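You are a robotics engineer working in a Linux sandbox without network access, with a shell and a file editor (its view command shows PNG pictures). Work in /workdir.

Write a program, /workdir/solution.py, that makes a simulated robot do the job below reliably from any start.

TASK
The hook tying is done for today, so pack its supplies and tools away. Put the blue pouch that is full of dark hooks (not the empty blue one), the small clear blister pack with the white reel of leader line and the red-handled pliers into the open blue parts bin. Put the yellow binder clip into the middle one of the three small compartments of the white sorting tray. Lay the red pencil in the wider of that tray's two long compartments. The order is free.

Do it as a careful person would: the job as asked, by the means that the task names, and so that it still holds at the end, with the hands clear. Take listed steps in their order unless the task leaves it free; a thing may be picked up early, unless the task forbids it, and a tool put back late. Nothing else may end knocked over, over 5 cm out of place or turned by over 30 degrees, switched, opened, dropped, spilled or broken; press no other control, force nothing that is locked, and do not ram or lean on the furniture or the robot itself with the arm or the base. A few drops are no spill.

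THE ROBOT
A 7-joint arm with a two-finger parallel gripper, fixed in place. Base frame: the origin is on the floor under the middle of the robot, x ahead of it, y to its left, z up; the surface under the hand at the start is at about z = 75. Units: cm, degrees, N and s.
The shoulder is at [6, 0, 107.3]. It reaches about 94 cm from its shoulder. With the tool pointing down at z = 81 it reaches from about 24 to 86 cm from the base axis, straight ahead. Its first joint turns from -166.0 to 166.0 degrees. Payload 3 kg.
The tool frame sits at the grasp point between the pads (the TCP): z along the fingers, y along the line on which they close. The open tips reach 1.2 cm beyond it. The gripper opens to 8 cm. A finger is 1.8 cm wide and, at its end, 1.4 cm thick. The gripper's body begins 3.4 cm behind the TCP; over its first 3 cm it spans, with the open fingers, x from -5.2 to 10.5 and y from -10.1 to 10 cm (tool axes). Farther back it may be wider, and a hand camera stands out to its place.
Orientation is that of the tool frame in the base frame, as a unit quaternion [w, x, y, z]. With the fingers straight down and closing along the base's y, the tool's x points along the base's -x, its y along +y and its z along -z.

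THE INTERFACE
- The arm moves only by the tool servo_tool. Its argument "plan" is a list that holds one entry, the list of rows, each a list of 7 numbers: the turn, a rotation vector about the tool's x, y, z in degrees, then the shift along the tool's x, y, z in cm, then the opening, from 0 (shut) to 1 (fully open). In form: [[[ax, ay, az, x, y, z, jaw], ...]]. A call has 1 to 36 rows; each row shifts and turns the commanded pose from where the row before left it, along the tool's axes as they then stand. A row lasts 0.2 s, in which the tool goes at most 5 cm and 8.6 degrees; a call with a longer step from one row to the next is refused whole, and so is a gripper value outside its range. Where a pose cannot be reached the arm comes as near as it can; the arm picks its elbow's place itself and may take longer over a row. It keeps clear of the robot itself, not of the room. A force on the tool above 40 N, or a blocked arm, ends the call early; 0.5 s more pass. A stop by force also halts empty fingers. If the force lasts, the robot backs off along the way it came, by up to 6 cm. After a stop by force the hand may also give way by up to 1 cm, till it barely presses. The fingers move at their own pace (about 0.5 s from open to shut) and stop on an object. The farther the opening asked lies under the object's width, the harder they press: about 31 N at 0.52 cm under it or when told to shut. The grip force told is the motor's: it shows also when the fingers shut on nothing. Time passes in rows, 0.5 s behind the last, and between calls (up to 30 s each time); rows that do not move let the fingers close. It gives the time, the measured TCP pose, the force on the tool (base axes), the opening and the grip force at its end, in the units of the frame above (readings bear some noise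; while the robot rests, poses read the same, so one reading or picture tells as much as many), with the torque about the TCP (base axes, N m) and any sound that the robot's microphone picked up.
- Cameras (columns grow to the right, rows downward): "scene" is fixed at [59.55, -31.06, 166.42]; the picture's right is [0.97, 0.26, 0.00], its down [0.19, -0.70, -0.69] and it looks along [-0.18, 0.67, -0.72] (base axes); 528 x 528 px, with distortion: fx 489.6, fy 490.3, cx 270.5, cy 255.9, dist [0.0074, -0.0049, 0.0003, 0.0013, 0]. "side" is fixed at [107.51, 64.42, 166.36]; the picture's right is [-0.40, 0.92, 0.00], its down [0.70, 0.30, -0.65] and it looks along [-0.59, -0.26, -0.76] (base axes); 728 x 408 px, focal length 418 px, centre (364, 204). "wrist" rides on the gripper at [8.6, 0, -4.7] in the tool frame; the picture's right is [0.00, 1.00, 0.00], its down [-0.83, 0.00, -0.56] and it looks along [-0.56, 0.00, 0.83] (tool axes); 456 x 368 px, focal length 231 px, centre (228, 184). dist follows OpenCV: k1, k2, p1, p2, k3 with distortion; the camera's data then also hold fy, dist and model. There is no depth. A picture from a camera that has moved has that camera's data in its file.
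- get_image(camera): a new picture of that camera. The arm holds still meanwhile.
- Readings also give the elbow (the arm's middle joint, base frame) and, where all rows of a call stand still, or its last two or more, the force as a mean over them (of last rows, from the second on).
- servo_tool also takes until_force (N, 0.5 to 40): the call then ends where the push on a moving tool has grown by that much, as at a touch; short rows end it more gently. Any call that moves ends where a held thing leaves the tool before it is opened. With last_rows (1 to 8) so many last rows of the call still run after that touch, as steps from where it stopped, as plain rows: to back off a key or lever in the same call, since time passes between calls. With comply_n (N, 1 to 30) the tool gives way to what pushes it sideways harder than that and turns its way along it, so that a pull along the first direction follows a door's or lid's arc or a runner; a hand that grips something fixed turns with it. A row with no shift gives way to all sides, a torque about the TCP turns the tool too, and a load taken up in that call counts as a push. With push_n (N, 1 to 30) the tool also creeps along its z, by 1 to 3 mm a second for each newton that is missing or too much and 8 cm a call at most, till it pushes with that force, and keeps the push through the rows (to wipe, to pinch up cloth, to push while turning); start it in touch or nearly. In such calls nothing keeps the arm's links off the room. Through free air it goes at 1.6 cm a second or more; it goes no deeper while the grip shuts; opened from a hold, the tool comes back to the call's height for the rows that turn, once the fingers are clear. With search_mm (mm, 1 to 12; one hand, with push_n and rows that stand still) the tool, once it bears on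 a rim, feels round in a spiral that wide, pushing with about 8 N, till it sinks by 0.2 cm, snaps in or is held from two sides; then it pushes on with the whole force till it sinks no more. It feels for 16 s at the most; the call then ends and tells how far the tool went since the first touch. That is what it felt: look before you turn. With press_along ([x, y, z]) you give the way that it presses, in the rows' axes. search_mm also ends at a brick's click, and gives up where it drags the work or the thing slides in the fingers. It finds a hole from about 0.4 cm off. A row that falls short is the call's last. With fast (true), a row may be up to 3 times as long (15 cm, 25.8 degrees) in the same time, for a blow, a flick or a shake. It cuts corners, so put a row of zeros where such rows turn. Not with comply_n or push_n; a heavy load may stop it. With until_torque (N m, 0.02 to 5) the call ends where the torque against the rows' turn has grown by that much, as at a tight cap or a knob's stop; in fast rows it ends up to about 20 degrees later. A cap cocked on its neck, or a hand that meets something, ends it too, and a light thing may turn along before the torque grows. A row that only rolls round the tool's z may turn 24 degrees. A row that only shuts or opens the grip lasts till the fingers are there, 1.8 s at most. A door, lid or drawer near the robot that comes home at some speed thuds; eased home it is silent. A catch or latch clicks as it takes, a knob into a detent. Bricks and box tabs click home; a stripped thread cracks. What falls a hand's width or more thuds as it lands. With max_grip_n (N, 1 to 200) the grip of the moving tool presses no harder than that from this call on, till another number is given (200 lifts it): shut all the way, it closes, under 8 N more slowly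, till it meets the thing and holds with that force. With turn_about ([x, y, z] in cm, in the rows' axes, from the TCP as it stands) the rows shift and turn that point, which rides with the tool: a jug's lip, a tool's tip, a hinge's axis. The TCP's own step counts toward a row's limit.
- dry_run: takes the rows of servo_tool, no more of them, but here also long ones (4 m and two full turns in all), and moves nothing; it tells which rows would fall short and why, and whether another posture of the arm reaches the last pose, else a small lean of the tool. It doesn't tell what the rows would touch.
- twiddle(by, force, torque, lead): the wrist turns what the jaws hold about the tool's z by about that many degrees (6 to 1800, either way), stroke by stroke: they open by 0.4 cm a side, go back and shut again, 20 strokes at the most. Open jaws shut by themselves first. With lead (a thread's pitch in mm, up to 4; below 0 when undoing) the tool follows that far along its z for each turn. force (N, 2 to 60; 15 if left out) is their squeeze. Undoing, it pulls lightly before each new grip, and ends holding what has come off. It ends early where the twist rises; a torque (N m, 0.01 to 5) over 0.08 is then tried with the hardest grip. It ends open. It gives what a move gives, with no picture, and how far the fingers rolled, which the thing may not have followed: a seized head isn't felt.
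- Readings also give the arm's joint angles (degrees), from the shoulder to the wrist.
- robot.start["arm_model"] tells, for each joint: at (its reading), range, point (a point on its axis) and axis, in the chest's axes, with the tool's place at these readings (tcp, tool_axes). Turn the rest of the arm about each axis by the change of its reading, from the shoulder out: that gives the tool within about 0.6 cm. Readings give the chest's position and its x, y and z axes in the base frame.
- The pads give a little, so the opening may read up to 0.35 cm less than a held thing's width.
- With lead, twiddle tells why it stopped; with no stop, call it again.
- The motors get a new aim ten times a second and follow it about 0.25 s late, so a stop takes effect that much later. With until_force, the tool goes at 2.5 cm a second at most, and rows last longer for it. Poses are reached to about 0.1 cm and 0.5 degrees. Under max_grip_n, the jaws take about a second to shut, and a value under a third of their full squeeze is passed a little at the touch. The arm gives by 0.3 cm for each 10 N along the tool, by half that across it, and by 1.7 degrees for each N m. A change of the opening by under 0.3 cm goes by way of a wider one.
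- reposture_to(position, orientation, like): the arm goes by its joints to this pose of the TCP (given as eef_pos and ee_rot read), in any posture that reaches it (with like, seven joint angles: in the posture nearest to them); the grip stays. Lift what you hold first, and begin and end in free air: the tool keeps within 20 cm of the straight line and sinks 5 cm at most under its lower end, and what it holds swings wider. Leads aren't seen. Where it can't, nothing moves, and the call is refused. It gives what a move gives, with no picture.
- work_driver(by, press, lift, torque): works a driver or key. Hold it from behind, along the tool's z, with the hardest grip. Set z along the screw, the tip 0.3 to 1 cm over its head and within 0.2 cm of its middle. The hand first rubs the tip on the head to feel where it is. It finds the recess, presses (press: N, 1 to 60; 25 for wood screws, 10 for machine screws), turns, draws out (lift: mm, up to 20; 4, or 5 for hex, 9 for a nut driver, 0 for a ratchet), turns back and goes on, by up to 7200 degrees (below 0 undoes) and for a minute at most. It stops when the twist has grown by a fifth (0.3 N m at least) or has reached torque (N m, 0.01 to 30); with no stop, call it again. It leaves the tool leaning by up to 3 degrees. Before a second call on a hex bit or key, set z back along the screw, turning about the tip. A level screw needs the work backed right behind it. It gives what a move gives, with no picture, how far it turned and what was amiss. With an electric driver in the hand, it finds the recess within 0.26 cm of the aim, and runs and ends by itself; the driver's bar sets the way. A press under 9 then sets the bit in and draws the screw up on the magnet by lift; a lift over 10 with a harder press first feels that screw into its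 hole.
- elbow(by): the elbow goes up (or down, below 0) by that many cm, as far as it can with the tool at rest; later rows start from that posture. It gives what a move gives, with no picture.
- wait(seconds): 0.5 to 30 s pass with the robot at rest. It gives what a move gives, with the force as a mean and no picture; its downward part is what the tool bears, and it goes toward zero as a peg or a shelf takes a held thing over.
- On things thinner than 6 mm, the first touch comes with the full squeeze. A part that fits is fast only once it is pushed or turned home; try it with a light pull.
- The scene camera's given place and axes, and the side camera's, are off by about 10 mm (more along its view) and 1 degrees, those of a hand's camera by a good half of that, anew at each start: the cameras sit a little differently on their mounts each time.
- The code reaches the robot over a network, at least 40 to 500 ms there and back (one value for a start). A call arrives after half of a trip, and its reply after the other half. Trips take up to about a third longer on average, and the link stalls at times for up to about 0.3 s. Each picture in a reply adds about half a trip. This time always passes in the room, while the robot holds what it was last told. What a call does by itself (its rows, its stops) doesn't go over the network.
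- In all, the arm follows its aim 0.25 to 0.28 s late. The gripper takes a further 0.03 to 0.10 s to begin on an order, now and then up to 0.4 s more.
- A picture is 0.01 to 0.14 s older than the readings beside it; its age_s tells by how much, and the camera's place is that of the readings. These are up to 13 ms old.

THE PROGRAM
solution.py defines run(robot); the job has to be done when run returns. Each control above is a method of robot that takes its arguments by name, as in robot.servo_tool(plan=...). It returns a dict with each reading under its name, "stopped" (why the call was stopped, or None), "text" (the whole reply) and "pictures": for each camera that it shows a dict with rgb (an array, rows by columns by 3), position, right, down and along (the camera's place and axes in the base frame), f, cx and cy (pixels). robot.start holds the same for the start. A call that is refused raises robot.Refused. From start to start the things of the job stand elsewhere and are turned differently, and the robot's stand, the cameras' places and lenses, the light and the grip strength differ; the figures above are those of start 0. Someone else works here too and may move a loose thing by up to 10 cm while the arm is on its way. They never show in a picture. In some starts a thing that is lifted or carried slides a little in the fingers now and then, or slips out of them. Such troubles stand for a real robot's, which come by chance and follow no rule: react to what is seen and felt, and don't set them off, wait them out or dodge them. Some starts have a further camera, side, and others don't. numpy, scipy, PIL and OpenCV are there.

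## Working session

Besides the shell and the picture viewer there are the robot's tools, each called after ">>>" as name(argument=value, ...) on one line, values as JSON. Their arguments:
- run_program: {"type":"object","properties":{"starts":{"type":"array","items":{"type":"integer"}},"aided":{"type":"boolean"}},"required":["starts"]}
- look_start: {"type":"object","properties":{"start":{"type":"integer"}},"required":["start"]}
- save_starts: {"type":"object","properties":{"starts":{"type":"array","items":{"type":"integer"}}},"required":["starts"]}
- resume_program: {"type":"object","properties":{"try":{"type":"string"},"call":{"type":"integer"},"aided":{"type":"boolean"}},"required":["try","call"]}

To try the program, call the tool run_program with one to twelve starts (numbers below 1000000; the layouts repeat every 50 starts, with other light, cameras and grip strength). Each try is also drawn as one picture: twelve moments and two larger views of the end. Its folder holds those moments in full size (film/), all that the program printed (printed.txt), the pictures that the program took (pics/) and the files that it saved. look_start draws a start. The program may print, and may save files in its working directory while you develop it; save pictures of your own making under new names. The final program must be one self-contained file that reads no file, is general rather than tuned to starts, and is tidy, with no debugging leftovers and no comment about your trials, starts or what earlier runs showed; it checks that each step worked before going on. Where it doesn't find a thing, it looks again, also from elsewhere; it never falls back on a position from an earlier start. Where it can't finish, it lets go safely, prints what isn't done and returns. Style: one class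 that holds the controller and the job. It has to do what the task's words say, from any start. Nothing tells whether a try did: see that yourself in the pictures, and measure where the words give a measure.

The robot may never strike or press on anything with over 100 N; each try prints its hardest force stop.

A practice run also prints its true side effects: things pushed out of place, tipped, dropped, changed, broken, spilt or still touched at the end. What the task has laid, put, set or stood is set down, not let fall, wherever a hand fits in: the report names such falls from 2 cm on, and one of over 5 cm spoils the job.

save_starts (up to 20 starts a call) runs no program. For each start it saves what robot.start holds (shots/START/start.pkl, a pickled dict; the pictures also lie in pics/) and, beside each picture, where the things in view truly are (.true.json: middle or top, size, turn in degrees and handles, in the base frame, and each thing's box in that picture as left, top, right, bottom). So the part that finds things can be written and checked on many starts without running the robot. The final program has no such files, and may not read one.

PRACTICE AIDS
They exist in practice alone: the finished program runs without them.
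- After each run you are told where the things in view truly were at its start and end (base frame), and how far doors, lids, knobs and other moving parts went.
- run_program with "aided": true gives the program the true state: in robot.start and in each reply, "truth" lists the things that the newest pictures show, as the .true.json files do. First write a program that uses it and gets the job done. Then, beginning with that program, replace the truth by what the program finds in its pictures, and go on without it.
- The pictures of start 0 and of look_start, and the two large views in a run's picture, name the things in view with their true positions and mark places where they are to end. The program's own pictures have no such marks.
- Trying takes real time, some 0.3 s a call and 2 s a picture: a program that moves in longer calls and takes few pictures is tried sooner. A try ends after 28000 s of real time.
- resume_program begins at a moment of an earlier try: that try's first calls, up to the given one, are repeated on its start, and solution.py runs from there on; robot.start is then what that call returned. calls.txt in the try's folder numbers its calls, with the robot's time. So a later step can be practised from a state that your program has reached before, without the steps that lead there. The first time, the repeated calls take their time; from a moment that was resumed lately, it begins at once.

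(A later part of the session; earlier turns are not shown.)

```bash
cd /workdir; sed -n 1,420p dev/main.py
```

```text
"""Packs the hook-tying things away: pliers, line pack and hook pouch into the blue bin,
the binder clip and the pencil into their compartments of the sorting tray.

Lengths are in cm and angles in degrees, in the robot's base frame. The pose of a thing is
(x, y, z of what it rests on, yaw). Things are found by matching simple shape models to
the pictures; grips and places are chosen by trying the hand's shape against what stands around.
"""
import functools
import itertools
from types import SimpleNamespace

import cv2
import numpy as np
from scipy import fft
from scipy.optimize import least_squares, minimize
from scipy.spatial.transform import Rotation

TABLE = 75.0
SHOULDER = np.array([6.0, 0.0, 107.3])
DOWN = np.diag([-1.0, 1.0, -1.0])
CAMERA_AT = np.array([8.6, 0.0, -4.7])
CAMERA_TILT = 34.0
FULL_GAP = 8.0
TIP = 1.23
HOVER = 9.0
ATTEMPTS = 8
REACH, STRETCH = 71.0, 0.6
FAR = 82.0
RAKE = 3.0
WRIST_UNDERSIDE = np.array([(x, y, -6.0) for x in np.linspace(-5, 5, 8) for y in np.linspace(-5, 5, 8)])
RED, YELLOW, BLUE, FILM, LIGHT, PALE, SOLID, GREY, THIN, HOOKS, CRINKLED, UNSEEN = range(12)

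# What the hand must keep clear of, as blocks (x0, x1, y0, y1, height) in each thing's own frame.
BLOCKS = {
    'bin': [(-7.5, -6.8, -11.8, 11.8, 12.5), (6.8, 7.5, -11.8, 11.8, 12.5),
            (-7.5, 7.5, 10.0, 11.8, 12.5), (-7.5, 7.5, -11.8, -11.0, 6.9),
            (-7.5, 7.5, -11.8, 11.8, 0.4)],
    'tray': [(-13.0, 13.0, -8.5, -7.4, 3.5), (-13.0, 13.0, 7.4, 8.5, 3.5),
             (-13.0, -11.8, -8.5, 8.5, 3.5), (11.8, 13.0, -8.5, 8.5, 3.5),
             (-13.0, 13.0, -0.25, 0.2, 3.2), (-13.0, 13.0, 3.95, 4.4, 3.2),
             (-4.1, -3.65, -8.5, 0.0, 3.2), (3.65, 4.1, -8.5, 0.0, 3.2),
             (-13.0, 13.0, -8.5, 8.5, 0.4)],
    'pliers': [(-8.6, 1.6, -2.7, 2.7, 1.6), (1.6, 8.6, -1.3, 1.3, 1.4)],
    'pack': [(-3.1, 3.1, -4.4, 4.4, 1.9)],
    'pouch': [(-6.0, 6.0, -6.0, 6.0, 2.2)],
    'empty pouch': [(-6.0, 6.0, -6.0, 6.0, 0.2)],
    'clip': [(-1.1, 3.4, -1.25, 1.25, 2.0)],
    'pencil': [(-8.6, 8.6, -0.4, 0.4, 0.8)],
}

# Where each thing goes: the container, and the compartment as (x0, x1, y0, y1) in its frame.
RIMS = {'bin': (7.5, 11.8), 'tray': (13.0, 8.5)}
BIN_INSIDE = (-6.8, 6.8, -11.0, 11.0)
GOALS = {
    'pliers': ('bin', BIN_INSIDE),
    'pack': ('bin', BIN_INSIDE),
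    'pouch': ('bin', BIN_INSIDE),
    'clip': ('tray', (-3.65, 3.65, -7.4, -0.25)),
    'pencil': ('tray', (-11.8, 11.8, 0.2, 3.95)),
}

# For each thing: the finger gaps that mean it is held, and how far to open to let it go.
HOLDS = {'pliers': ((3.8, 6.4), 1.2), 'pack': ((5.0, 6.6), 1.0), 'pouch': ((0.12, 5.0), FULL_GAP),
         'clip': ((1.0, 3.3), 0.6), 'pencil': ((0.4, 1.2), 1.2)}
# How far over the table the fingertips shut.
CLEARANCE = {'pliers': 0.25, 'pack': 0.2, 'pouch': 0.0, 'clip': 0.2, 'pencil': 0.06}
# Forces (N): what counts as a touch, how the fingertips press on a thing, and two grips.
TOUCH, PRESS, GENTLE, FIRM = 3.0, 4.0, 5.0, 200.0
# Where the shut fingertips go to shift each thing: on top of it, or beside it on either side.
TOP_SPOTS = {'pliers': [(4.0, 0)],
             'pack': list(itertools.product((-2, 0, 2), (-2, 0, 2))),
             'pouch': list(itertools.product((-3, 0, 3), (-3, 0, 3)))}
SIDE_SPOTS = {'pliers': [(-5.5, 4.4), (-2.5, 4.3), (0.5, 4.0), (3.8, 3.0), (6.5, 2.7)],
              'clip': [(-0.6, 2.9), (0.6, 2.9), (2.6, 2.5), (-2.8, 0.0), (-2.8, 1.2)],
              'pencil': [(x, 2.1) for x in (-6.5, -4.5, -2, 0, 2, 4.5, 6.5)] + [(-10.3, 0), (10.3, 0)]}
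# Each thing's radius of gyration under a push.
GYRATION = {'pliers': 5.2, 'pack': 3.4, 'pouch': 5.2, 'clip': 1.9, 'pencil': 5.0}
# The match above which a close view surely shows the thing, and what else could pass for it.
SURE = {'bin': 0.7, 'tray': 0.8, 'pliers': 0.62, 'pack': 0.68, 'pouch': 0.55, 'clip': 0.55, 'pencil': 0.5}
LOOKALIKES = {'pencil': ('pliers', 'bin'), 'pouch': ('empty pouch',), 'empty pouch': ('pouch', 'bin')}
# How things may lie: the pliers with each handle swung out about the pivot, the pack turned over.
VARIANTS = {'pliers': (0, 4, 8, 12, 16, 20), 'pack': (0, 180)}
PIVOT = 4.6
HANDLE_LINE = ((-8.6, -5.0, -1.5, 1.6), (2.05, 2.02, 1.75, 1.3))
HANDLE_RADIUS = 0.77
# What shows a thing in the bin: a colour class, in a patch of at least this width and area.
SIGNS = {'pliers': (RED, 0.6, 6), 'pack': (PALE, 3.0, 7), 'pouch': (CRINKLED, 1.4, 16)}


def spin(axis, angle):
    """Rotation matrix about the x (0), y (1) or z (2) axis."""
    c, s = np.cos(np.radians(angle)), np.sin(np.radians(angle))
    i, j = (axis + 1) % 3, (axis + 2) % 3
    m = np.eye(3)
    m[i, i], m[i, j], m[j, i], m[j, j] = c, -s, s, c
    return m


def to_base(points, pose):
    return np.asarray(points, float) @ spin(2, pose[3]).T + pose[:3]


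def to_local(points, pose):
    return (np.asarray(points, float) - pose[:3]) @ spin(2, pose[3])


def lattice(x0, x1, y0, y1, z0, z1, step):
    """Points that fill a box, its faces included."""
    axes = [np.linspace(a, b, int(np.ceil(abs(b - a) / step)) + 1)
            for a, b in ((x0, x1), (y0, y1), (z0, z1))]
    return np.stack(np.meshgrid(*axes), -1).reshape(-1, 3)


def ramp(value, low, high):
    return np.clip((value - low) / (high - low), 0.0, 1.0)


def bearing(point):
    return np.degrees(np.arctan2(point[1] - SHOULDER[1], point[0] - SHOULDER[0]))


def span_to(point):
    return np.hypot(point[0] - SHOULDER[0], point[1] - SHOULDER[1])


def polar(radius, angle, z):
    return np.array([*(SHOULDER + spin(2, angle)[:, 0] * radius)[:2], z])


def height_of(name):
    return BLOCKS[name][0][4]


def first(items):
    return items[0]


def wrap(angle):
    return (angle + 180.0) % 360.0 - 180.0


class Packer:
    """The arm's controller and the job. A step that doesn't work raises RuntimeError."""

    def __init__(self, robot):
        self.robot = robot
        self.read(robot.start)
        self.aim = (self.pos, self.rot)
        self.jaw = FULL_GAP
        self.load = np.empty((0, 3))
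        self.covered = None
        self.mount = np.zeros(6)
        self.variant = dict.fromkeys(BLOCKS, 0)
        self.crumpled = False
        self.surveyed = False
        self.body = self.body_points()
        self.where = {}
        self.tall = []
        self.overview = []
        self.close_view = None
        self.taken_from = None
        self.tried = {name: [] for name in GOALS}
        self.pushes_made = dict.fromkeys(GOALS, 0)
        self.packed = set()
        self.troubles = (RuntimeError, robot.Refused)

    # ------------------------------------------------------------------ the arm

    def read(self, reply):
        w, x, y, z = reply['ee_rot']
        self.pos = np.array(reply['eef_pos'], float)
        self.rot = Rotation.from_quat([x, y, z, w]).as_matrix()
        self.gap = reply['finger_gap']
        self.joints = reply['joint angles']

    @staticmethod
    def hand(yaw, pitch=0.0, roll=0.0):
        """Tool axes with the fingers down; the camera is on the side away from yaw, and pitch raises it."""
        return spin(2, yaw) @ DOWN @ spin(1, pitch) @ spin(0, roll)

    @staticmethod
    def state_of(pos, rot):
        """A tool pose as (x, y, z, lean about x, lean about y, yaw), the yaw within the wrist's range."""
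        axis = np.cross((0, 0, -1.0), rot[:, 2])
        lean = axis * np.arccos(np.clip(-rot[2, 2], -1, 1)) / max(np.linalg.norm(axis), 1e-9)
        level = Rotation.from_rotvec(-lean).as_matrix() @ rot @ DOWN
        middle = bearing(pos) + 45
        yaw = middle + wrap(np.degrees(np.arctan2(level[1, 0], level[0, 0])) - middle)
        return np.array([*pos, *np.degrees(lean[:2]), yaw])

    def pose_of(self, state):
        lean = Rotation.from_rotvec((*state[3:5], 0), degrees=True).as_matrix()
        return state[:3], lean @ self.hand(state[5])

    @staticmethod
    def posture(pos, rot):
        """How the arm stands, elbow up, for a tool pose: the wrist's centre, its distance from the
        shoulder, the upper arm's lean and the angles of the last two joints."""
        down = rot[:, 2]
        flange = pos - 20.7 * down
        forearm = flange - SHOULDER
        for _ in range(3):
            back = (forearm @ down) * down - forearm
            back /= max(np.linalg.norm(back), 1e-6)
            wrist = flange + 8.8 * back
            out = wrist - SHOULDER
            span, level = np.linalg.norm(out), np.hypot(out[0], out[1])
            slope = np.arctan2(out[2], level)
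            upper = slope + np.arccos(np.clip((span ** 2 - 477.8) / (65.32 * span), -1, 1))
            lower = slope - np.arccos(np.clip((span ** 2 + 477.8) / (78.6 * span), -1, 1)) - 0.21
            forearm = np.array([*(out[:2] * np.cos(lower) / level), np.sin(lower)])
        bend = np.degrees(np.arccos(np.clip(forearm @ down, -1, 1))) * np.sign(back @ (SHOULDER - flange))
        return SimpleNamespace(wrist=wrist, span=span, lean=75.4 - np.degrees(upper), bend=bend,
                               roll=-np.degrees(np.arctan2(back @ rot[:, 1], back @ rot[:, 0])))

    def spare_reach(self, pos, rot):
        return REACH - self.posture(pos, rot).span

    def reachable(self, pos, rot, above=0.0, stretch=0.0):
        """Whether the arm can take a pose, and also stand by some height above it."""
        arm = self.posture(pos, rot)
        turn = bearing(pos) - self.state_of(pos, rot)[5]
        return (26 < arm.span <= REACH + stretch and arm.bend > 12 and -195 < turn < 105
                and -195 < turn + wrap(arm.roll - turn) < 105
                and (not above or self.reachable(pos + (0, 0, above), rot)))

    def follow(self, states, speed=22.0, **options):
        """Moves through some states, easing in and out. With until_force, tells if it met something."""
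        states = np.vstack([self.state_of(*self.aim), *states])
        steps = np.diff(states, axis=0)
        effort = np.maximum(np.linalg.norm(steps[:, :3], axis=1) / (0.2 * speed),
                            np.linalg.norm(steps[:, 3:], axis=1) / 7.0) + 1e-6
        count = int(np.ceil(effort.sum())) + 2
        pace = np.minimum(3, np.minimum(np.arange(count) + 1, count - np.arange(count)))
        marks = np.cumsum(pace) / pace.sum() * effort.sum()
        path = np.array([np.interp(marks, np.r_[0, np.cumsum(effort)], column) for column in states.T]).T
        for row in range(0, count, 36):
            poses = [self.aim] + [self.pose_of(state) for state in path[row:row + 36]]
            rows = [[*Rotation.from_matrix(r0.T @ r1).as_rotvec(degrees=True).tolist(),
                     *(r0.T @ (p1 - p0)).tolist(), float(self.jaw / FULL_GAP)]
                    for (p0, r0), (p1, r1) in zip(poses, poses[1:])]
            reply = self.robot.servo_tool(plan=[rows], **options)
            self.read(reply)
            self.aim = poses[-1]
            touched = 'as much as was asked' in (reply['stopped'] or '')
            if touched:
                self.aim = (np.array([*self.aim[0][:2], self.pos[2]]), self.aim[1])
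            turn_error = Rotation.from_matrix(self.rot.T @ self.aim[1]).magnitude()
            error = max(np.linalg.norm(self.pos - self.aim[0]), 20 * turn_error)
            if error > 0.45:
                self.aim = (self.pos, self.rot)
            if touched:
                return True
            if reply['stopped'] or error > 1.5:
                raise RuntimeError(reply['stopped'] or 'the arm fell short')
        return False

    def move(self, pos, rot=None, **options):
        return self.follow([self.state_of(pos, self.aim[1] if rot is None else rot)], **options)

    def rise(self, height, speed=8.0, **options):
        return self.move(self.aim[0] + (0, 0, height), speed=speed, **options)

    def settle(self, height):
        """Makes up for the small error in height that a move leaves."""
        if abs(height - self.pos[2]) > 0.05:
            self.rise(height - self.pos[2], until_force=TOUCH)

    def set_jaw(self, opening, rows=3, **options):
        """Opens or shuts the fingers; if they catch on the table, it lifts them a little and goes on."""
        self.jaw = min(opening, FULL_GAP)
        plan = [[[0, 0, 0, 0, 0, 0, float(self.jaw / FULL_GAP)]] * rows]
        for _ in range(3):
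            reply = self.robot.servo_tool(plan=plan, **options)
            self.read(reply)
            if not reply['stopped']:
                break
            self.aim = (self.pos, self.rot)
            self.rise(0.08)

    def press(self):
        """Lets the fingertips bear lightly on what lies under them."""
        pos, rot = self.aim
        self.set_jaw(self.jaw, 6, push_n=PRESS, press_along=(-rot[2]).tolist())
        self.aim = (np.array([*pos[:2], self.pos[2] - 0.02 * PRESS]), rot)

    # ------------------------------------------------------------------ keeping clear

    @staticmethod
    @functools.lru_cache(maxsize=64)
    def finger_points(opening):
        """Points on each of the two fingers, in the tool's frame."""
        sections = ((TIP, 1.34), (-0.6, 1.34), (-1.0, 1.62), (-1.4, 1.9), (-1.8, 2.17),
                    (-2.2, 2.44), (-3.4, 2.44))
        finger = np.vstack([lattice(-0.9, 0.9, opening / 2, opening / 2 + thick, z, z, 0.95)
                            for z, thick in sections])
        return finger, finger * (1, -1, 1)

    @staticmethod
    def body_points():
        """Points on the underside of the gripper's body, camera and flange, in the tool's frame."""
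        plates = [(-1.8, 1.8, -10.2, 10.2, -3.4), (-2.4, 2.4, -10.2, 10.2, -8.0),
                  (-5.3, -2.9, -1.7, 1.7, -4.3), (-5.3, -2.9, -1.7, 1.7, -8.0),
                  (7.4, 10.8, -1.5, 1.5, -5.0), (3.1, 10.8, -1.5, 1.5, -7.0),
                  (-4.3, 4.3, -8.8, 4.3, -10.6), (-4.5, 4.5, -4.5, 4.5, -17.0)]
        return np.vstack([lattice(x0, x1, y0, y1, z, z, 1.3) for x0, x1, y0, y1, z in plates])

    def obstacles(self, skip=None):
        """All known blocks, as rows of (x, y, z, yaw, x0, x1, y0, y1, height)."""
        rows = [(*pose, *block) for name, pose in self.where.items()
                if name != skip and name not in self.packed for block in BLOCKS[name]]
        return np.array(rows + [(*pose, *block) for pose, block in self.tall]).reshape(-1, 9)

    @staticmethod
    def ground(points, blocks, margin):
        """The height of what stands under some points, or within a margin beside them."""
        c, s = np.cos(np.radians(blocks[:, 3])), np.sin(np.radians(blocks[:, 3]))
        dx, dy = points[:, :1] - blocks[:, 0], points[:, 1:2] - blocks[:, 1]
        x, y = c * dx + s * dy, c * dy - s * dx
        over = ((x > blocks[:, 4] - margin) & (x < blocks[:, 5] + margin)
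                & (y > blocks[:, 6] - margin) & (y < blocks[:, 7] + margin))
        return np.where(over, blocks[:, 2] + blocks[:, 8], TABLE).max(1, initial=TABLE)

    def lowest(self, pos, rot, points, blocks, margin):
        """How low the TCP can come down at a place before the wrist or some points of the tool land."""
        wrist = self.posture(pos, rot).wrist + WRIST_UNDERSIDE
        points = np.vstack([points @ rot.T + pos, wrist])
        return pos[2] + (self.ground(points, blocks, margin) - points[:, 2]).max()

    @staticmethod
    def tipped(load):
        """Points of a load as it is held, and as it would hang if it tipped in the fingers."""
        return np.vstack([load @ spin(1, angle) for angle in (0, 30, -30, 60, -60)])

    def draw_in(self, path):
        """Shifts the states that are out of reach toward the shoulder."""
        for state in path:
            while self.spare_reach(*self.pose_of(state)) < 0:
                state[:2] -= spin(2, bearing(state))[:2, 0] * 0.25

    def travel(self, pos, rot, skip=None):
        """Goes to a pose, rising on the way as far as the hand and its load need."""
        start, goal = self.state_of(*self.aim), self.state_of(pos, rot)
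        count = int(max(np.linalg.norm((goal - start)[:2]) / 2, np.abs(goal - start)[3:].max() / 8)) + 2
        path = np.linspace(start, goal, count)
        points = np.vstack([self.body, *self.finger_points(max(self.jaw, self.gap)), self.tipped(self.load)])
        blocks = self.obstacles(skip)
        self.draw_in(path)
        for state in path:
            at, axes = self.pose_of(state)
            over_table = TABLE + 4.5 - (points @ axes[2]).min()
            state[2] = max(state[2], over_table, self.lowest(at, axes, points, blocks, 2.5) + 2.0)
        height = np.minimum(np.maximum.accumulate(path[:, 2]), np.maximum.accumulate(path[::-1, 2])[::-1])
        padded = np.pad(height, 1, 'edge')
        path[:, 2] = np.maximum(padded[:-2], np.maximum(height, padded[2:]))
        self.draw_in(path)
        self.follow([*path, goal], speed=15.0 if len(self.load) else 22.0)
        if abs(self.joints[2]) > 25:
            self.read(self.robot.elbow(by=20))

    def look_at(self, point, distance, tilt=CAMERA_TILT, yaw=None):
        """Takes a picture of a point; with the full tilt the camera looks straight down."""
        now = self.state_of(*self.aim)[5] if yaw is None else yaw
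        options = []
        for heading, pitch in itertools.product(now + np.arange(-180, 180, 10), {tilt, 22, 10, 0}):
            rot = self.hand(heading, pitch)
            pos = point[:3] - rot @ (spin(1, -CAMERA_TILT)[:, 2] * distance + CAMERA_AT)
            if self.reachable(pos, rot) and pos[2] > TABLE + 14:
                arm = self.posture(pos, rot)
                cramp = max(0, 15 - arm.lean) + max(0, 35 - arm.bend) / 2
                turn = abs(self.state_of(pos, rot)[5] - now)
                options.append((turn / 12 + abs(pitch - tilt) + cramp, pos, rot))
        if not options:
            nearer = polar(np.clip(span_to(point) - 4, 35, 90), bearing(point), point[2])
            return self.look_at(nearer, distance + 1, tilt, yaw)
        self.travel(*min(options, key=first)[1:])
        return self.snap()

    def other_side(self, point, angle):
        """The hand's yaw for a second look at a point: turned toward the middle of the wrist's range."""
        yaw = self.state_of(*self.aim)[5]
        return yaw + (angle if yaw < bearing(point) + 45 else -angle)

    # ------------------------------------------------------------------ pictures

    def view_of(self, picture, on_wrist):
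        """A picture as maps of colour classes, with its camera and the hand masked out."""
        rgb = picture['rgb'].astype(np.float32)
        top, low = rgb.max(2), rgb.min(2)
        neutral = (low > 90) & (top < 245) & (top < 1.4 * low)
        if neutral.sum() > 300:
            cast = np.median(rgb[neutral] / rgb[neutral].mean(1, keepdims=True), 0)
            rgb /= cast
        r, g, b = cv2.split(rgb)
        cloth, white = np.percentile(rgb.max(2), [12, 98])
        level = (rgb.max(2) - cloth) / max(white - cloth, 120.0)
        maps = np.zeros((*r.shape, UNSEEN + 1), np.float32)
        maps[..., RED] = ramp((r - np.maximum(g, b)) / (r + 25), 0.15, 0.35)
        maps[..., YELLOW] = ramp((np.minimum(r, g) - b - 0.7 * np.abs(r - g)) / (g + 25), 0.09, 0.26)
        blueness = (b - (r + g) / 2) / (b + 40)
        maps[..., BLUE] = ramp(blueness, 0.25, 0.42)
        maps[..., SOLID] = ramp(level, 0.13, 0.36)
        maps[..., LIGHT] = maps[..., SOLID] * (1 - maps[..., [RED, YELLOW, BLUE]].max(2))
        maps[..., PALE] = maps[..., LIGHT] * (1 - ramp(blueness, 0.17, 0.25))
        maps[..., GREY] = (rgb.mean(2) - cloth) / max(white - cloth, 120.0)
        reddish = cv2.dilate(maps[..., RED], np.ones((7, 7), np.uint8))
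        dark = 1 - np.max([ramp(level, 0.2, 0.45), maps[..., BLUE], reddish], 0)
        around = cv2.medianBlur(picture['rgb'][..., 1].copy(), 9)
        maps[..., THIN] = ramp(np.abs(picture['rgb'][..., 1] - around.astype(np.float32)), 5, 25)
        grain = cv2.blur(maps[..., THIN], (11, 11))
        maps[..., HOOKS] = ramp(grain, 0.15, 0.35) * ramp(cv2.blur(dark, (11, 11)), 0.1, 0.35)
        maps[..., CRINKLED] = np.maximum(maps[..., HOOKS], ramp(grain, 0.05, 0.15) * maps[..., BLUE])
        blank = np.eye(UNSEEN + 1)[UNSEEN]
        maps[[0, -1]] = maps[:, [0, -1]] = blank
        view = SimpleNamespace(
            maps=maps, on_wrist=on_wrist, eye=np.array(picture['position'], float),
            axes=np.array([picture[k] for k in ('right', 'down', 'along')], float),
            focal=np.array([picture['f'], picture.get('fy', picture['f'])]),
            centre=np.array([picture['cx'], picture['cy']]), dist=picture.get('dist'))
        maps[..., FILM] = maps[..., BLUE]
```

```bash
cd /workdir; sed -n 420,860p dev/main.py
```

```text
        maps[..., FILM] = maps[..., BLUE]
        if 'bin' in self.where:
            box = to_base(lattice(-7.5, 7.5, -11.8, 11.8, 0, 12.5, 1.5), self.where['bin'])
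            maps[..., FILM] *= 1 - self.silhouette(view, [box])
        if on_wrist:
            parts = [*self.finger_points(self.gap), self.load]
            hidden = self.silhouette(view, [part @ self.rot.T + self.pos for part in parts])
            hidden[-12:] = 1
            if self.covered is not None:
                hidden[self.covered] = 1
            pad = 15 if self.mount.any() else 45
            maps[cv2.dilate(hidden, np.ones((pad, pad), np.uint8)) > 0] = blank
        return view

    def silhouette(self, view, bodies):
        """A mask of the pixels that some convex bodies, given as points, cover in a view."""
        mask = np.zeros(view.maps.shape[:2], np.uint8)
        for points in bodies:
            points = points[(points - view.eye) @ view.axes[2] > 1.0]
            if len(points):
                cv2.fillConvexPoly(mask, cv2.convexHull(self.project(view, points).astype(np.int32)), 1)
        return mask

    def snap(self, camera='wrist'):
        picture = self.robot.get_image(camera=camera)['pictures'][camera]
        return self.view_of(picture, camera == 'wrist')

    def camera_of(self, view, mount=None):
        """Place and axes of a view's camera, corrected for how it sits on the wrist."""
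        if not view.on_wrist:
            return view.eye, view.axes
        mount = self.mount if mount is None else mount
        return (view.eye + mount[:3] @ view.axes,
                Rotation.from_rotvec(mount[3:], degrees=True).as_matrix() @ view.axes)

    def project(self, view, points):
        eye, axes = self.camera_of(view)
        q = (points - eye) @ axes.T
        xy = q[..., :2] / np.maximum(q[..., 2:], 1e-3)
        if view.dist is not None:
            rr = np.minimum((xy ** 2).sum(-1, keepdims=True), 1.0)
            xy = xy * (1 + rr * (view.dist[0] + rr * (view.dist[1] + rr * view.dist[4])))
        return np.clip(xy * view.focal + view.centre, -5000, 5000)

    def sample(self, view, points):
        """The view's colour classes at points in space."""
        pixels = np.clip(self.project(view, points), 0, np.array(view.maps.shape[1::-1]) - 1.001)
        whole = pixels.astype(int)
        col, row = whole[..., 0], whole[..., 1]
        part = (pixels - whole).astype(np.float32)
        a, b = part[..., :1], part[..., 1:]
        return ((view.maps[row, col] * (1 - a) + view.maps[row, col + 1] * a) * (1 - b)
                + (view.maps[row + 1, col] * (1 - a) + view.maps[row + 1, col + 1] * a) * b)

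    # ------------------------------------------------------------------ finding things

    @staticmethod
    @functools.lru_cache(maxsize=None)
    def appearance(name, variant):
        """How a thing looks: groups of (colour class, weight, points in its frame)."""
        step = 0.5 if name in ('bin', 'tray') else 0.3 if 'pouch' in name else 0.15
        grid = lattice(-16.5, 16.5, -16.5, 16.5, 0, 0, step)
        x, y = grid[:, 0], grid[:, 1]
        radius = np.hypot(x, y)

        def box(x0, x1, y0, y1):
            return np.maximum(np.maximum(x0 - x, x - x1), np.maximum(y0 - y, y - y1))

        def band(colour, weight, distance, near, far, z):
            return colour, weight, grid[(distance > near) & (distance <= far)] + (0, 0, z)

        def patch(colour, weight, distance, z, inner=9.0, outer=0.9):
            return [band(colour, weight, distance, -inner, 0, z),
                    band(colour, -weight, distance, 0, outer, z)]

        if name == 'bin':
            rim = box(-7.5, 7.5, -11.8, 11.8)
            return [band(BLUE, 1.0, rim, -9, 0, 12.5), band(BLUE, -1.0, rim, 0, 2.5, 12.5)]
        if name == 'tray':
            return patch(LIGHT, 1.0, box(-13, 13, -8.5, 8.5), 3.4, outer=2.0)
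        if name == 'pliers':
            along, out, _ = (np.c_[x - PIVOT, np.abs(y), 0 * x] @ spin(2, -variant) + (PIVOT, 0, 0)).T
            across = np.abs(out - np.interp(along, *HANDLE_LINE))
            handles = np.maximum(across - HANDLE_RADIUS, np.abs(along + 3.5) - 5.1)
            head = box(3.2, 8.3, -0.75, 0.75)
            return [*patch(RED, 0.8, handles, 0.9), band(LIGHT, 0.2, head, -9, 0, 1.0),
                    band(RED, -0.5, head, -9, 0, 1.0)]
        if name == 'pack':
            card, z = box(-3.1, 3.1, -4.4, 4.4), 1.9 if variant else 0.3
            return [band(LIGHT, 0.8, card, -1.0, 0, z), band(SOLID, -1.0, card, 0, 1.0, z),
                    band(LIGHT, 0.2, radius, -1, 1.8, 1.7)]
        if name == 'pouch':
            return [band(FILM, 0.8, radius, 2.8, 5.2, 1.0), band(FILM, -0.8, radius, 8.0, 9.5, 1.0),
                    band(HOOKS, 0.45, radius, -1, 2.8, 1.6), band(BLUE, -0.55, radius, -1, 2.2, 1.6)]
        if name == 'crumpled pouch':
            return [band(FILM, 1.85, radius, -1, 4.3, 2.3), band(FILM, -1.0, radius, 6.0, 8.5, 2.3),
                    band(HOOKS, 0.42, radius, -1, 3.0, 2.3)]
        if name == 'empty pouch':
            return [band(FILM, 1.35, radius, -1, 4.6, 0.5), band(FILM, -1.2, radius, 5.5, 8.5, 0.5)]
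        if name == 'clip':
            wires, beside = box(1.7, 3.4, -0.8, 0.8), box(-3.4, 3.4, -3.4, 3.4)
            beside[(box(-1.7, 1.7, -1.9, 1.9) < 0) | (box(0, 4, -1.2, 1.2) < 0)] = 9
            return [*patch(YELLOW, 0.9, box(-1.13, 1.13, -1.3, 1.3), 0.9),
                    band(THIN, 0.3, wires, -9, 0, 1.0), band(THIN, -0.3, beside, -9, 0, 1.0)]
        shaft = box(-6.7, 6.7, -0.35, 0.35)
        return [*patch(RED, 1.1, shaft, 0.4, outer=1.0), *patch(SOLID, 0.2, shaft, 0.4, outer=1.0)]

    def look_of(self, name):
        """How a thing looks now. Once handled, the pouch is told from the empty one only by its place."""
        handled = name == 'pouch' and self.crumpled and 'empty pouch' in self.where
        return self.appearance('crumpled pouch' if handled else name, self.variant[name])

    def search(self, name, view, centre, radius, rest=TABLE):
        """The best few (score, pose) for a thing within a radius of a point, in one view."""
        groups = self.look_of(name)
        step = 0.6 if name in ('bin', 'tray') else 0.4 if 'pouch' in name else 0.25
        half = int(max(np.hypot(*p[:, :2].T).max() for _, _, p in groups) / step) + 2
        size = fft.next_fast_len(2 * (int(radius / step) + half), real=True)
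        u, v = np.meshgrid(*[(np.arange(size) - size // 2) * step] * 2)
        height = rest + groups[0][2][0, 2]
        maps = self.sample(view, np.dstack([u + centre[0], v + centre[1], np.full(u.shape, height)]))
        used = sorted({colour for colour, _, _ in groups} | {UNSEEN})
        spectra = fft.rfft2(maps[..., used].transpose(2, 0, 1))
        best, yaws = np.full(u.shape, -9.0), np.zeros(u.shape)
        period = 360 if name in ('pliers', 'clip') else 1 if 'pouch' in name else 180
        for yaw in range(0, period, {'pencil': 4, 'clip': 15}.get(name, 7)):
            kernels = np.zeros((len(used), size, size), np.float32)
            for colour, weight, points in groups:
                col, row = -np.rint((points @ spin(2, yaw).T)[:, :2] / step).astype(int).T
                np.add.at(kernels[used.index(colour)], (row, col), weight / len(points))
                np.add.at(kernels[-1], (row, col), 0.6 * min(weight, 0) / len(points))
            score = fft.irfft2((spectra * fft.rfft2(kernels)).sum(0), u.shape)
            yaws[score > best] = yaw
            best = np.maximum(best, score)
        best[np.hypot(u, v) > radius] = -9
        found = []
        for _ in range(3):
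            at = np.unravel_index(best.argmax(), best.shape)
            found.append((best[at], np.array([u[at] + centre[0], v[at] + centre[1], rest, yaws[at]])))
            best[np.hypot(u - u[at], v - v[at]) < 0.6 * half * step + 2] = -9
        return found

    def in_sight(self, view, points):
        """Which points a view shows: those in the picture that neither the hand nor the bin hides."""
        maps = self.sample(view, points)
        return (maps[:, UNSEEN] < 0.01) & (maps[:, BLUE] - maps[:, FILM] < 0.5)

    def refine(self, name, views, pose, if_hidden=0.0):
        """Fits a thing's look closely to some views, and its height if two show it; gives (score, pose)."""
        terms = []
        for view in views:
            groups = [(c, w, p[self.in_sight(view, to_base(p, pose))], len(p))
                      for c, w, p in self.look_of(name)]
            if all(len(p) > 0.4 * whole for _, _, p, whole in groups):
                terms.append((view, np.vstack([p for _, _, p, _ in groups]),
                              np.concatenate([np.full(len(p), c) for c, _, p, _ in groups]),
                              np.concatenate([np.full(len(p), w / len(p)) for _, w, p, _ in groups])))
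        if not terms:
            return if_hidden, pose
        stiffness = 0.02 if len(terms) > 1 else 0.5

        def misfit(trial):
            scores = [self.sample(view, to_base(points, trial))[np.arange(len(points)), colours] @ weights
                      for view, points, colours, weights in terms]
            return stiffness * abs(trial[2] - pose[2]) + 1e-4 * abs(trial[3] - pose[3]) - np.mean(scores)

        simplex = np.vstack([pose, pose + np.diag([0.4, 0.4, 0.4, 4.0])])
        fit = minimize(misfit, pose, method='Nelder-Mead',
                       options=dict(initial_simplex=simplex, xatol=0.03, fatol=1e-3, maxfev=250))
        return -fit.fun, fit.x

    @staticmethod
    def outline(name):
        """Points on a container's upper edges, and their outward normals."""
        a, b, z, corner = (7.55, 11.8, 12.5, 1.5) if name == 'bin' else (13.0, 8.5, 3.4, 2.5)
        front = 6.9 if name == 'bin' else z
        sides = [(lattice(corner - a, a - corner, b, b, z, z, 0.7), (0, 1, 0)),
                 (lattice(corner - a, a - corner, -b, -b, front, front, 0.7), (0, -1, 0)),
                 (lattice(a, a, corner - b, b - corner, z, z, 0.7), (1, 0, 0)),
                 (lattice(-a, -a, corner - b, b - corner, z, z, 0.7), (-1, 0, 0))]
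        return (np.vstack([p for p, _ in sides]),
                np.vstack([np.tile(n, (len(p), 1)) for p, n in sides]).astype(float))

    def edges(self, name, view, pose, reach):
        """Looks for a container's edge across each outline point: rays, and which are seen and found."""
        points, normals = self.outline(name)
        t = np.arange(-reach - 0.4, reach + 0.41, 0.04)
        lines = to_base(points[:, None] + normals[:, None] * t[:, None], pose)
        maps = self.sample(view, lines)
        profile = maps[..., BLUE if name == 'bin' else GREY]
        drop = -np.gradient(cv2.GaussianBlur(profile, (0, 0), 2, sigmaY=0.01), axis=1) / 0.04
        peak = (drop * (np.abs(t) <= reach)).argmax(1)
        strength = drop[np.arange(len(peak)), peak]
        weights = np.clip(drop - 0.4 * strength[:, None], 0, None) * (np.abs(t - t[peak, None]) < 0.4) + 1e-9
        spots = (lines * weights[..., None]).sum(1) / weights.sum(1)[:, None]
        eye, axes = self.camera_of(view)
        to_eye = to_local(eye, pose) - points
        overhang = 0.2 if name == 'tray' else -0.05
        seen = (maps[..., UNSEEN].max(1) < 0.01) & ((to_eye * normals).sum(1) < overhang * to_eye[:, 2])
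        return (spots - eye) @ axes.T, seen, seen & (strength > 0.35)

    def fit_container(self, name, views, pose, calibrate=False):
        """Fits the bin's or tray's edges to views, if asked with the wrist camera's mount; till that
        is known, the height may give a little. Gives (share of the edges in sight that fit, pose)."""
        points, normals = self.outline(name)
        pose = np.array([pose[0], pose[1], TABLE, pose[3]])
        stiffness = (0.01, 0.01, 10.0 if calibrate or self.mount.any() else 0.05, 0.01)
        for reach in (2.0, 1.2, 0.7, 0.4):
            sightings = [self.edges(name, view, pose, reach) for view in views]
            before = np.array([pose[0], pose[1], TABLE, pose[3]])

            def offsets(x):
                out = []
                for view, (rays, _, found) in zip(views, sightings):
                    eye, axes = self.camera_of(view, x[4:] if calibrate else self.mount)
                    rays = rays[found] @ axes
                    spots = eye + rays * ((x[2] + points[found, 2] - eye[2]) / rays[:, 2])[:, None]
                    out.append(((to_local(spots, x[:4]) - points[found]) * normals[found]).sum(1))
                return np.concatenate([*out, stiffness * (x[:4] - before), 0.05 * x[4:]])

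            guess = np.r_[pose, self.mount if calibrate else []]
            fit = least_squares(offsets, guess, loss='cauchy', f_scale=reach / 8)
            pose = fit.x[:4]
            if calibrate:
                self.mount = fit.x[4:]
        fitting = np.abs(fit.fun[:-len(guess)]) < 0.3
        facing = np.vstack([normals[found] for _, _, found in sightings])[fitting]
        if np.abs(facing).sum(0)[:2].min() < 5 or abs(pose[2] - TABLE) > 3:
            return 0.0, pose
        return fitting.sum() / sum(seen.sum() for _, seen, _ in sightings), pose

    def divider_contrast(self, view, pose):
        """How clearly the tray's two short dividers show where this pose puts them."""
        strip = lattice(-6.0, 6.0, -6.0, -1.5, 3.0, 3.0, 0.15)
        grey = self.sample(view, to_base(strip, pose))[:, GREY].reshape(-1, len(np.unique(strip[:, 0])))
        slope = np.abs(np.gradient(np.median(grey, 0)))
        near = np.abs(np.abs(np.unique(strip[:, 0])) - 3.9) < 0.9
        return slope[near].mean() / 0.15

    def match(self, name, view, centre, radius, rest=TABLE):
        """The best (score, pose) of a thing near a point, in a close view; notes how it lies."""
        results = []
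        for variant in VARIANTS.get(name, (0,)):
            self.variant[name] = variant
            fits = [self.fit(name, view, pose) if score > 0.2 else (0.0, pose)
                    for score, pose in self.search(name, view, centre, radius, rest)[:2]]
            results += [(score, pose, variant) for score, pose in fits if not self.claimed(name, pose)]
            if any(score > 0.85 for score, _, _ in results):
                break
        score, pose, self.variant[name] = max(results, key=first, default=(0.0, centre, 0))
        return score, pose

    def fit_bin(self, views, pose):
        """Fits the bin both ways round. Once its front is known, that way counts for more."""
        fits = [self.fit_container('bin', views, pose + (0, 0, 0, turn)) for turn in (0, 180)]
        if self.surveyed:
            fits = [(score - 0.15 * (abs(wrap(at[3] - self.where['bin'][3])) > 90), at) for score, at in fits]
        return max(fits, key=first)

    def fit(self, name, view, pose):
        """Improves a rough pose; a container is also tried the other way round."""
        if name == 'bin':
            return self.fit_bin([view], pose)
        if name == 'tray':
            score, pose = self.fit_container(name, [view], pose)
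            sides = [(self.divider_contrast(view, p), p) for p in (pose, pose + (0, 0, 0, 180))]
            (other, _), (contrast, pose) = sorted(sides, key=first)
            return score * (contrast > max(0.12, 3 * other)), pose
        return self.refine(name, [view], pose)

    def find_tall_things(self, views, centre):
        """Blocks for light things near a point that stand as high as the hand's body.
        A column holds one if it is seen light, all the way up, from every side."""
        step = 0.5
        u, v = np.meshgrid(*[np.arange(-24, 24.1, step)] * 2)
        misses, votes, top_views = np.zeros(u.shape), np.zeros(u.shape), np.zeros(u.shape)
        for view, z in itertools.product(views, (3.0, 6.0, 9.0, 11.6)):
            maps = self.sample(view, np.dstack([u + centre[0], v + centre[1], np.full(u.shape, TABLE + z)]))
            seen = maps[..., UNSEEN] < 0.01
            light = cv2.morphologyEx(maps[..., LIGHT], cv2.MORPH_CLOSE, np.ones((3, 3), np.uint8))
            misses += seen & (light < 0.3)
            votes += seen
            top_views += seen * (z > 10)
        filled = ((misses <= 0.04 * votes) & (top_views >= 3)).astype(np.uint8)
        blocks = []
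        for contour in cv2.findContours(filled, cv2.RETR_EXTERNAL, cv2.CHAIN_APPROX_NONE)[0]:
            (col, row), (a, b), yaw = cv2.minAreaRect(contour)
            if cv2.contourArea(contour) * step ** 2 > 9:
                a, b = (a + 2) * step / 2, (b + 2) * step / 2
                pose = np.array([centre[0] - 24 + col * step, centre[1] - 24 + row * step, TABLE, yaw])
                blocks.append((pose, (-a, a, -b, b, 12.6)))
        return blocks

    def sweep(self):
        """Looks over the table from above and with the fixed cameras; gives (view, its middle, radius)."""
        scene = self.robot.start['pictures']['scene']
        along = np.array(scene['along'])
        middle = bearing(scene['position'] + along * (TABLE - scene['position'][2]) / along[2])
        angles = middle + np.array([-24, 4, 32, 60])
        if bearing(self.pos) > angles.mean():
            angles = angles[::-1]
        views = []
        for angle in angles:
            spot = polar(60, angle, TABLE)
            views.append((self.look_at(spot, 48, 28, angle + 90), spot, 38))
        fixed = [camera for camera in self.robot.start['pictures'] if camera != 'wrist']
        return views + [(self.snap(camera), polar(58, middle + 12, TABLE), 62) for camera in fixed]

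    def claimed(self, name, pose):
        """Whether a place lies on another thing that could be mistaken for this one."""
        for other in LOOKALIKES.get(name, ()):
            size = np.abs(BLOCKS[other]).max(0)[[1, 3]] + 0.5
            if other in self.where and (np.abs(to_local(pose[:3], self.where[other])[:2]) < size).all():
                return True
        return False

    def candidates(self, name, views):
        """Likely poses of a thing in wide views, the best first."""
        found = [(score - 0.1 * (not view.on_wrist), pose) for view, spot, radius in views
                 for score, pose in self.search(name, view, spot, radius) if score > 0.35]
        distinct = []
        for _, pose in sorted(found, key=first, reverse=True):
            if (28 < span_to(pose) < 105 and not self.claimed(name, pose)
                    and all(np.hypot(*(pose - p)[:2]) > 8 for p in distinct)):
                distinct.append(pose)
        return distinct[:3]

    def inspect(self, name, guess):
        """Looks closely near a guess, if need be from other sides too; tells if the thing is there."""
        distance = {'bin': 36, 'tray': 29, 'pouch': 29}.get(name, 26)
        yaw = None
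        for tilt in (CAMERA_TILT, 15, CAMERA_TILT, 15):
            view = self.look_at(np.array([*guess[:2], TABLE]), distance + 3 * (tilt < 20), tilt, yaw)
            score, pose = self.match(name, view, guess, 14)
            if score < 0.3 and yaw is not None:
                return False
            if score > SURE[name] and np.hypot(*(pose - guess)[:2]) < 5:
                self.close_view, self.where[name] = view, pose
                return True
            if score > 0.3 and np.hypot(*(pose - guess)[:2]) >= 5:
                guess = pose
            else:
                yaw = self.other_side(guess, 80)
        return False

    def find(self, name):
        """Finds a thing where it was last seen, else wherever the wide views show it; tells if it did."""
        def guesses():
            if name in self.where:
                yield self.where[name]
            yield from self.candidates(name, self.overview)
            self.overview = self.sweep()
            yield from self.candidates(name, self.overview)

        tried = []
        for guess in guesses():
            if sum(np.hypot(*(guess - other)[:2]) < 4 for other in tried) < 2:
                tried.append(guess)
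                if self.attempt(self.inspect, name, guess):
                    return True
        return False

    def require(self, name):
        if not self.find(name):
            raise RuntimeError(f'could not find the {name}')
        return self.where[name]

    def survey(self):
        """Finds the containers and the things, and calibrates the wrist camera on the tray."""
        self.overview = self.sweep()
        tray = self.require('tray')
        views = [self.close_view] + [view for view, _, _ in self.overview if view.on_wrist]
        views += [self.look_at(tray, 28, 12, bearing(tray) + turn) for turn in (170, -10)]
        self.where['tray'] = self.fit_container('tray', views, tray, calibrate=True)[1]
        for name in ('bin', *GOALS):
            for pose in self.candidates(name, self.overview)[:1]:
                self.where[name] = pose
        pouch = self.require('pouch')
        outward = spin(2, bearing(pouch))
        views = [self.close_view] + [view for view, _, _ in self.overview if view.on_wrist]
        for offset, tilt, turn in (((4, 15, 0), 25, 180), ((4, -15, 0), 25, 180), ((2, 0, 4), -8, 80),
                                   ((4, 0, 0), 0, 0), ((2, 0, 4), -8, -80)):
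            views.append(self.look_at(pouch[:3] + outward @ offset, 42, tilt, bearing(pouch) + turn))
        self.tall = self.find_tall_things(views, pouch)
        for pose in self.candidates('empty pouch', [(view, pouch, 30) for view in views])[:1]:
            self.where['empty pouch'] = pose
        home = self.require('bin')
        views = [self.close_view, self.look_at(home, 40, 8, self.other_side(home, 70))]
        score, home = self.fit_bin(views, home)
        if score < SURE['bin']:
            raise RuntimeError('the bin did not stay in place')
        self.where['bin'], self.surveyed = home, True
        return True

    # ------------------------------------------------------------------ choosing grips and places

    def splay(self, x):
        """How much farther out the pliers' handles lie at a place along them than when shut."""
        return max(0.0, PIVOT - x) * np.tan(np.radians(self.variant['pliers']))

    def sound(self, name, grip):
        """Whether the fingers of a twisted grip come down clear of a thing and can square it up.
        Leaning ones may ride over the pencil, so they are kept for when pushing it has not helped."""
        twist = abs(grip.twist)
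        if name == 'pliers':
            along, out, _ = spin(2, twist) @ (-0.9, grip.opening / 2, 0) + (grip.x, 0, 0)
            return out > np.interp(along, *HANDLE_LINE) + self.splay(along) + HANDLE_RADIUS + 0.25
        if name == 'pencil':
            level = not grip.roll and (twist <= 15 or abs(grip.pitch) <= 10)
            return level or not twist or self.pushes_made[name] >= 2
        return not twist or grip.heading % 180 == 90

    def grips(self, name):
        """Ways to take a thing, each with how much worse it is: the place along the thing, the hand's
        heading to it, the twist by which the closing fingers turn it, the hand's lean and its opening."""
        spots, headings, twists, openings = {0: 0}, {0: 0, 180: 0}, (0,), {FULL_GAP: 0}
        pitches, rolls = (0, 10, 20, -10), {0: 0}
        if name == 'pliers':
            spots, twists = {-1.5: 0, -0.3: 2, -2.8: 2, 0.6: 6}, (0, 15, -15, 30, -30)
        elif name == 'pack':
            headings, twists, rolls = {90: 0, 270: 0, 0: 8, 180: 8}, (0, 15, -15), {0: 0, 6: 5, -6: 5}
        elif name == 'pouch':
            headings, pitches = dict.fromkeys(range(0, 360, 15), 0), (0, 8, 16)
            rolls = {0: 0, 6: 12, -6: 12}
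        elif name == 'clip':
            openings, rolls = {4.6: 0, 3.6: 4}, {0: 0, 6: 3, -6: 3}
        else:
            spots, twists = {-6: 0, 6: 0, -4: 3, 4: 3, 0: 9}, (0, 15, -15, 30, -30, 45, -45)
            openings, pitches, rolls = {2.6: 0}, (0, 10, 20, 28, 35, -10), {0: 0, 6: 12, -6: 12}
        for x, heading, twist, opening, pitch, roll in itertools.product(
                spots, headings, twists, openings, pitches, rolls):
            grip = SimpleNamespace(x=x, heading=heading, twist=twist, pitch=pitch, roll=roll,
                                   opening=opening, blocked=False)
            failed = [old for old in self.tried[name]
                      if abs(old.x - x) <= (2 if old.blocked and name == 'pencil' else 0)]
            repeats = any(abs(wrap(2 * (heading + twist - old.heading - old.twist))) <= 90 if old.blocked
                          else (old.heading, old.twist) == (heading, twist) for old in failed)
            cost = (spots[x] + headings[heading] + openings[opening] + rolls[roll]
                    + abs(twist) / 5 + abs(pitch) / 6 + 4 * len(failed))
            if name == 'pencil':
                cost += 0.5 * (x * (heading - 90) > 0) + abs(twist) * (abs(pitch) + 4 * abs(roll)) / 80
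```

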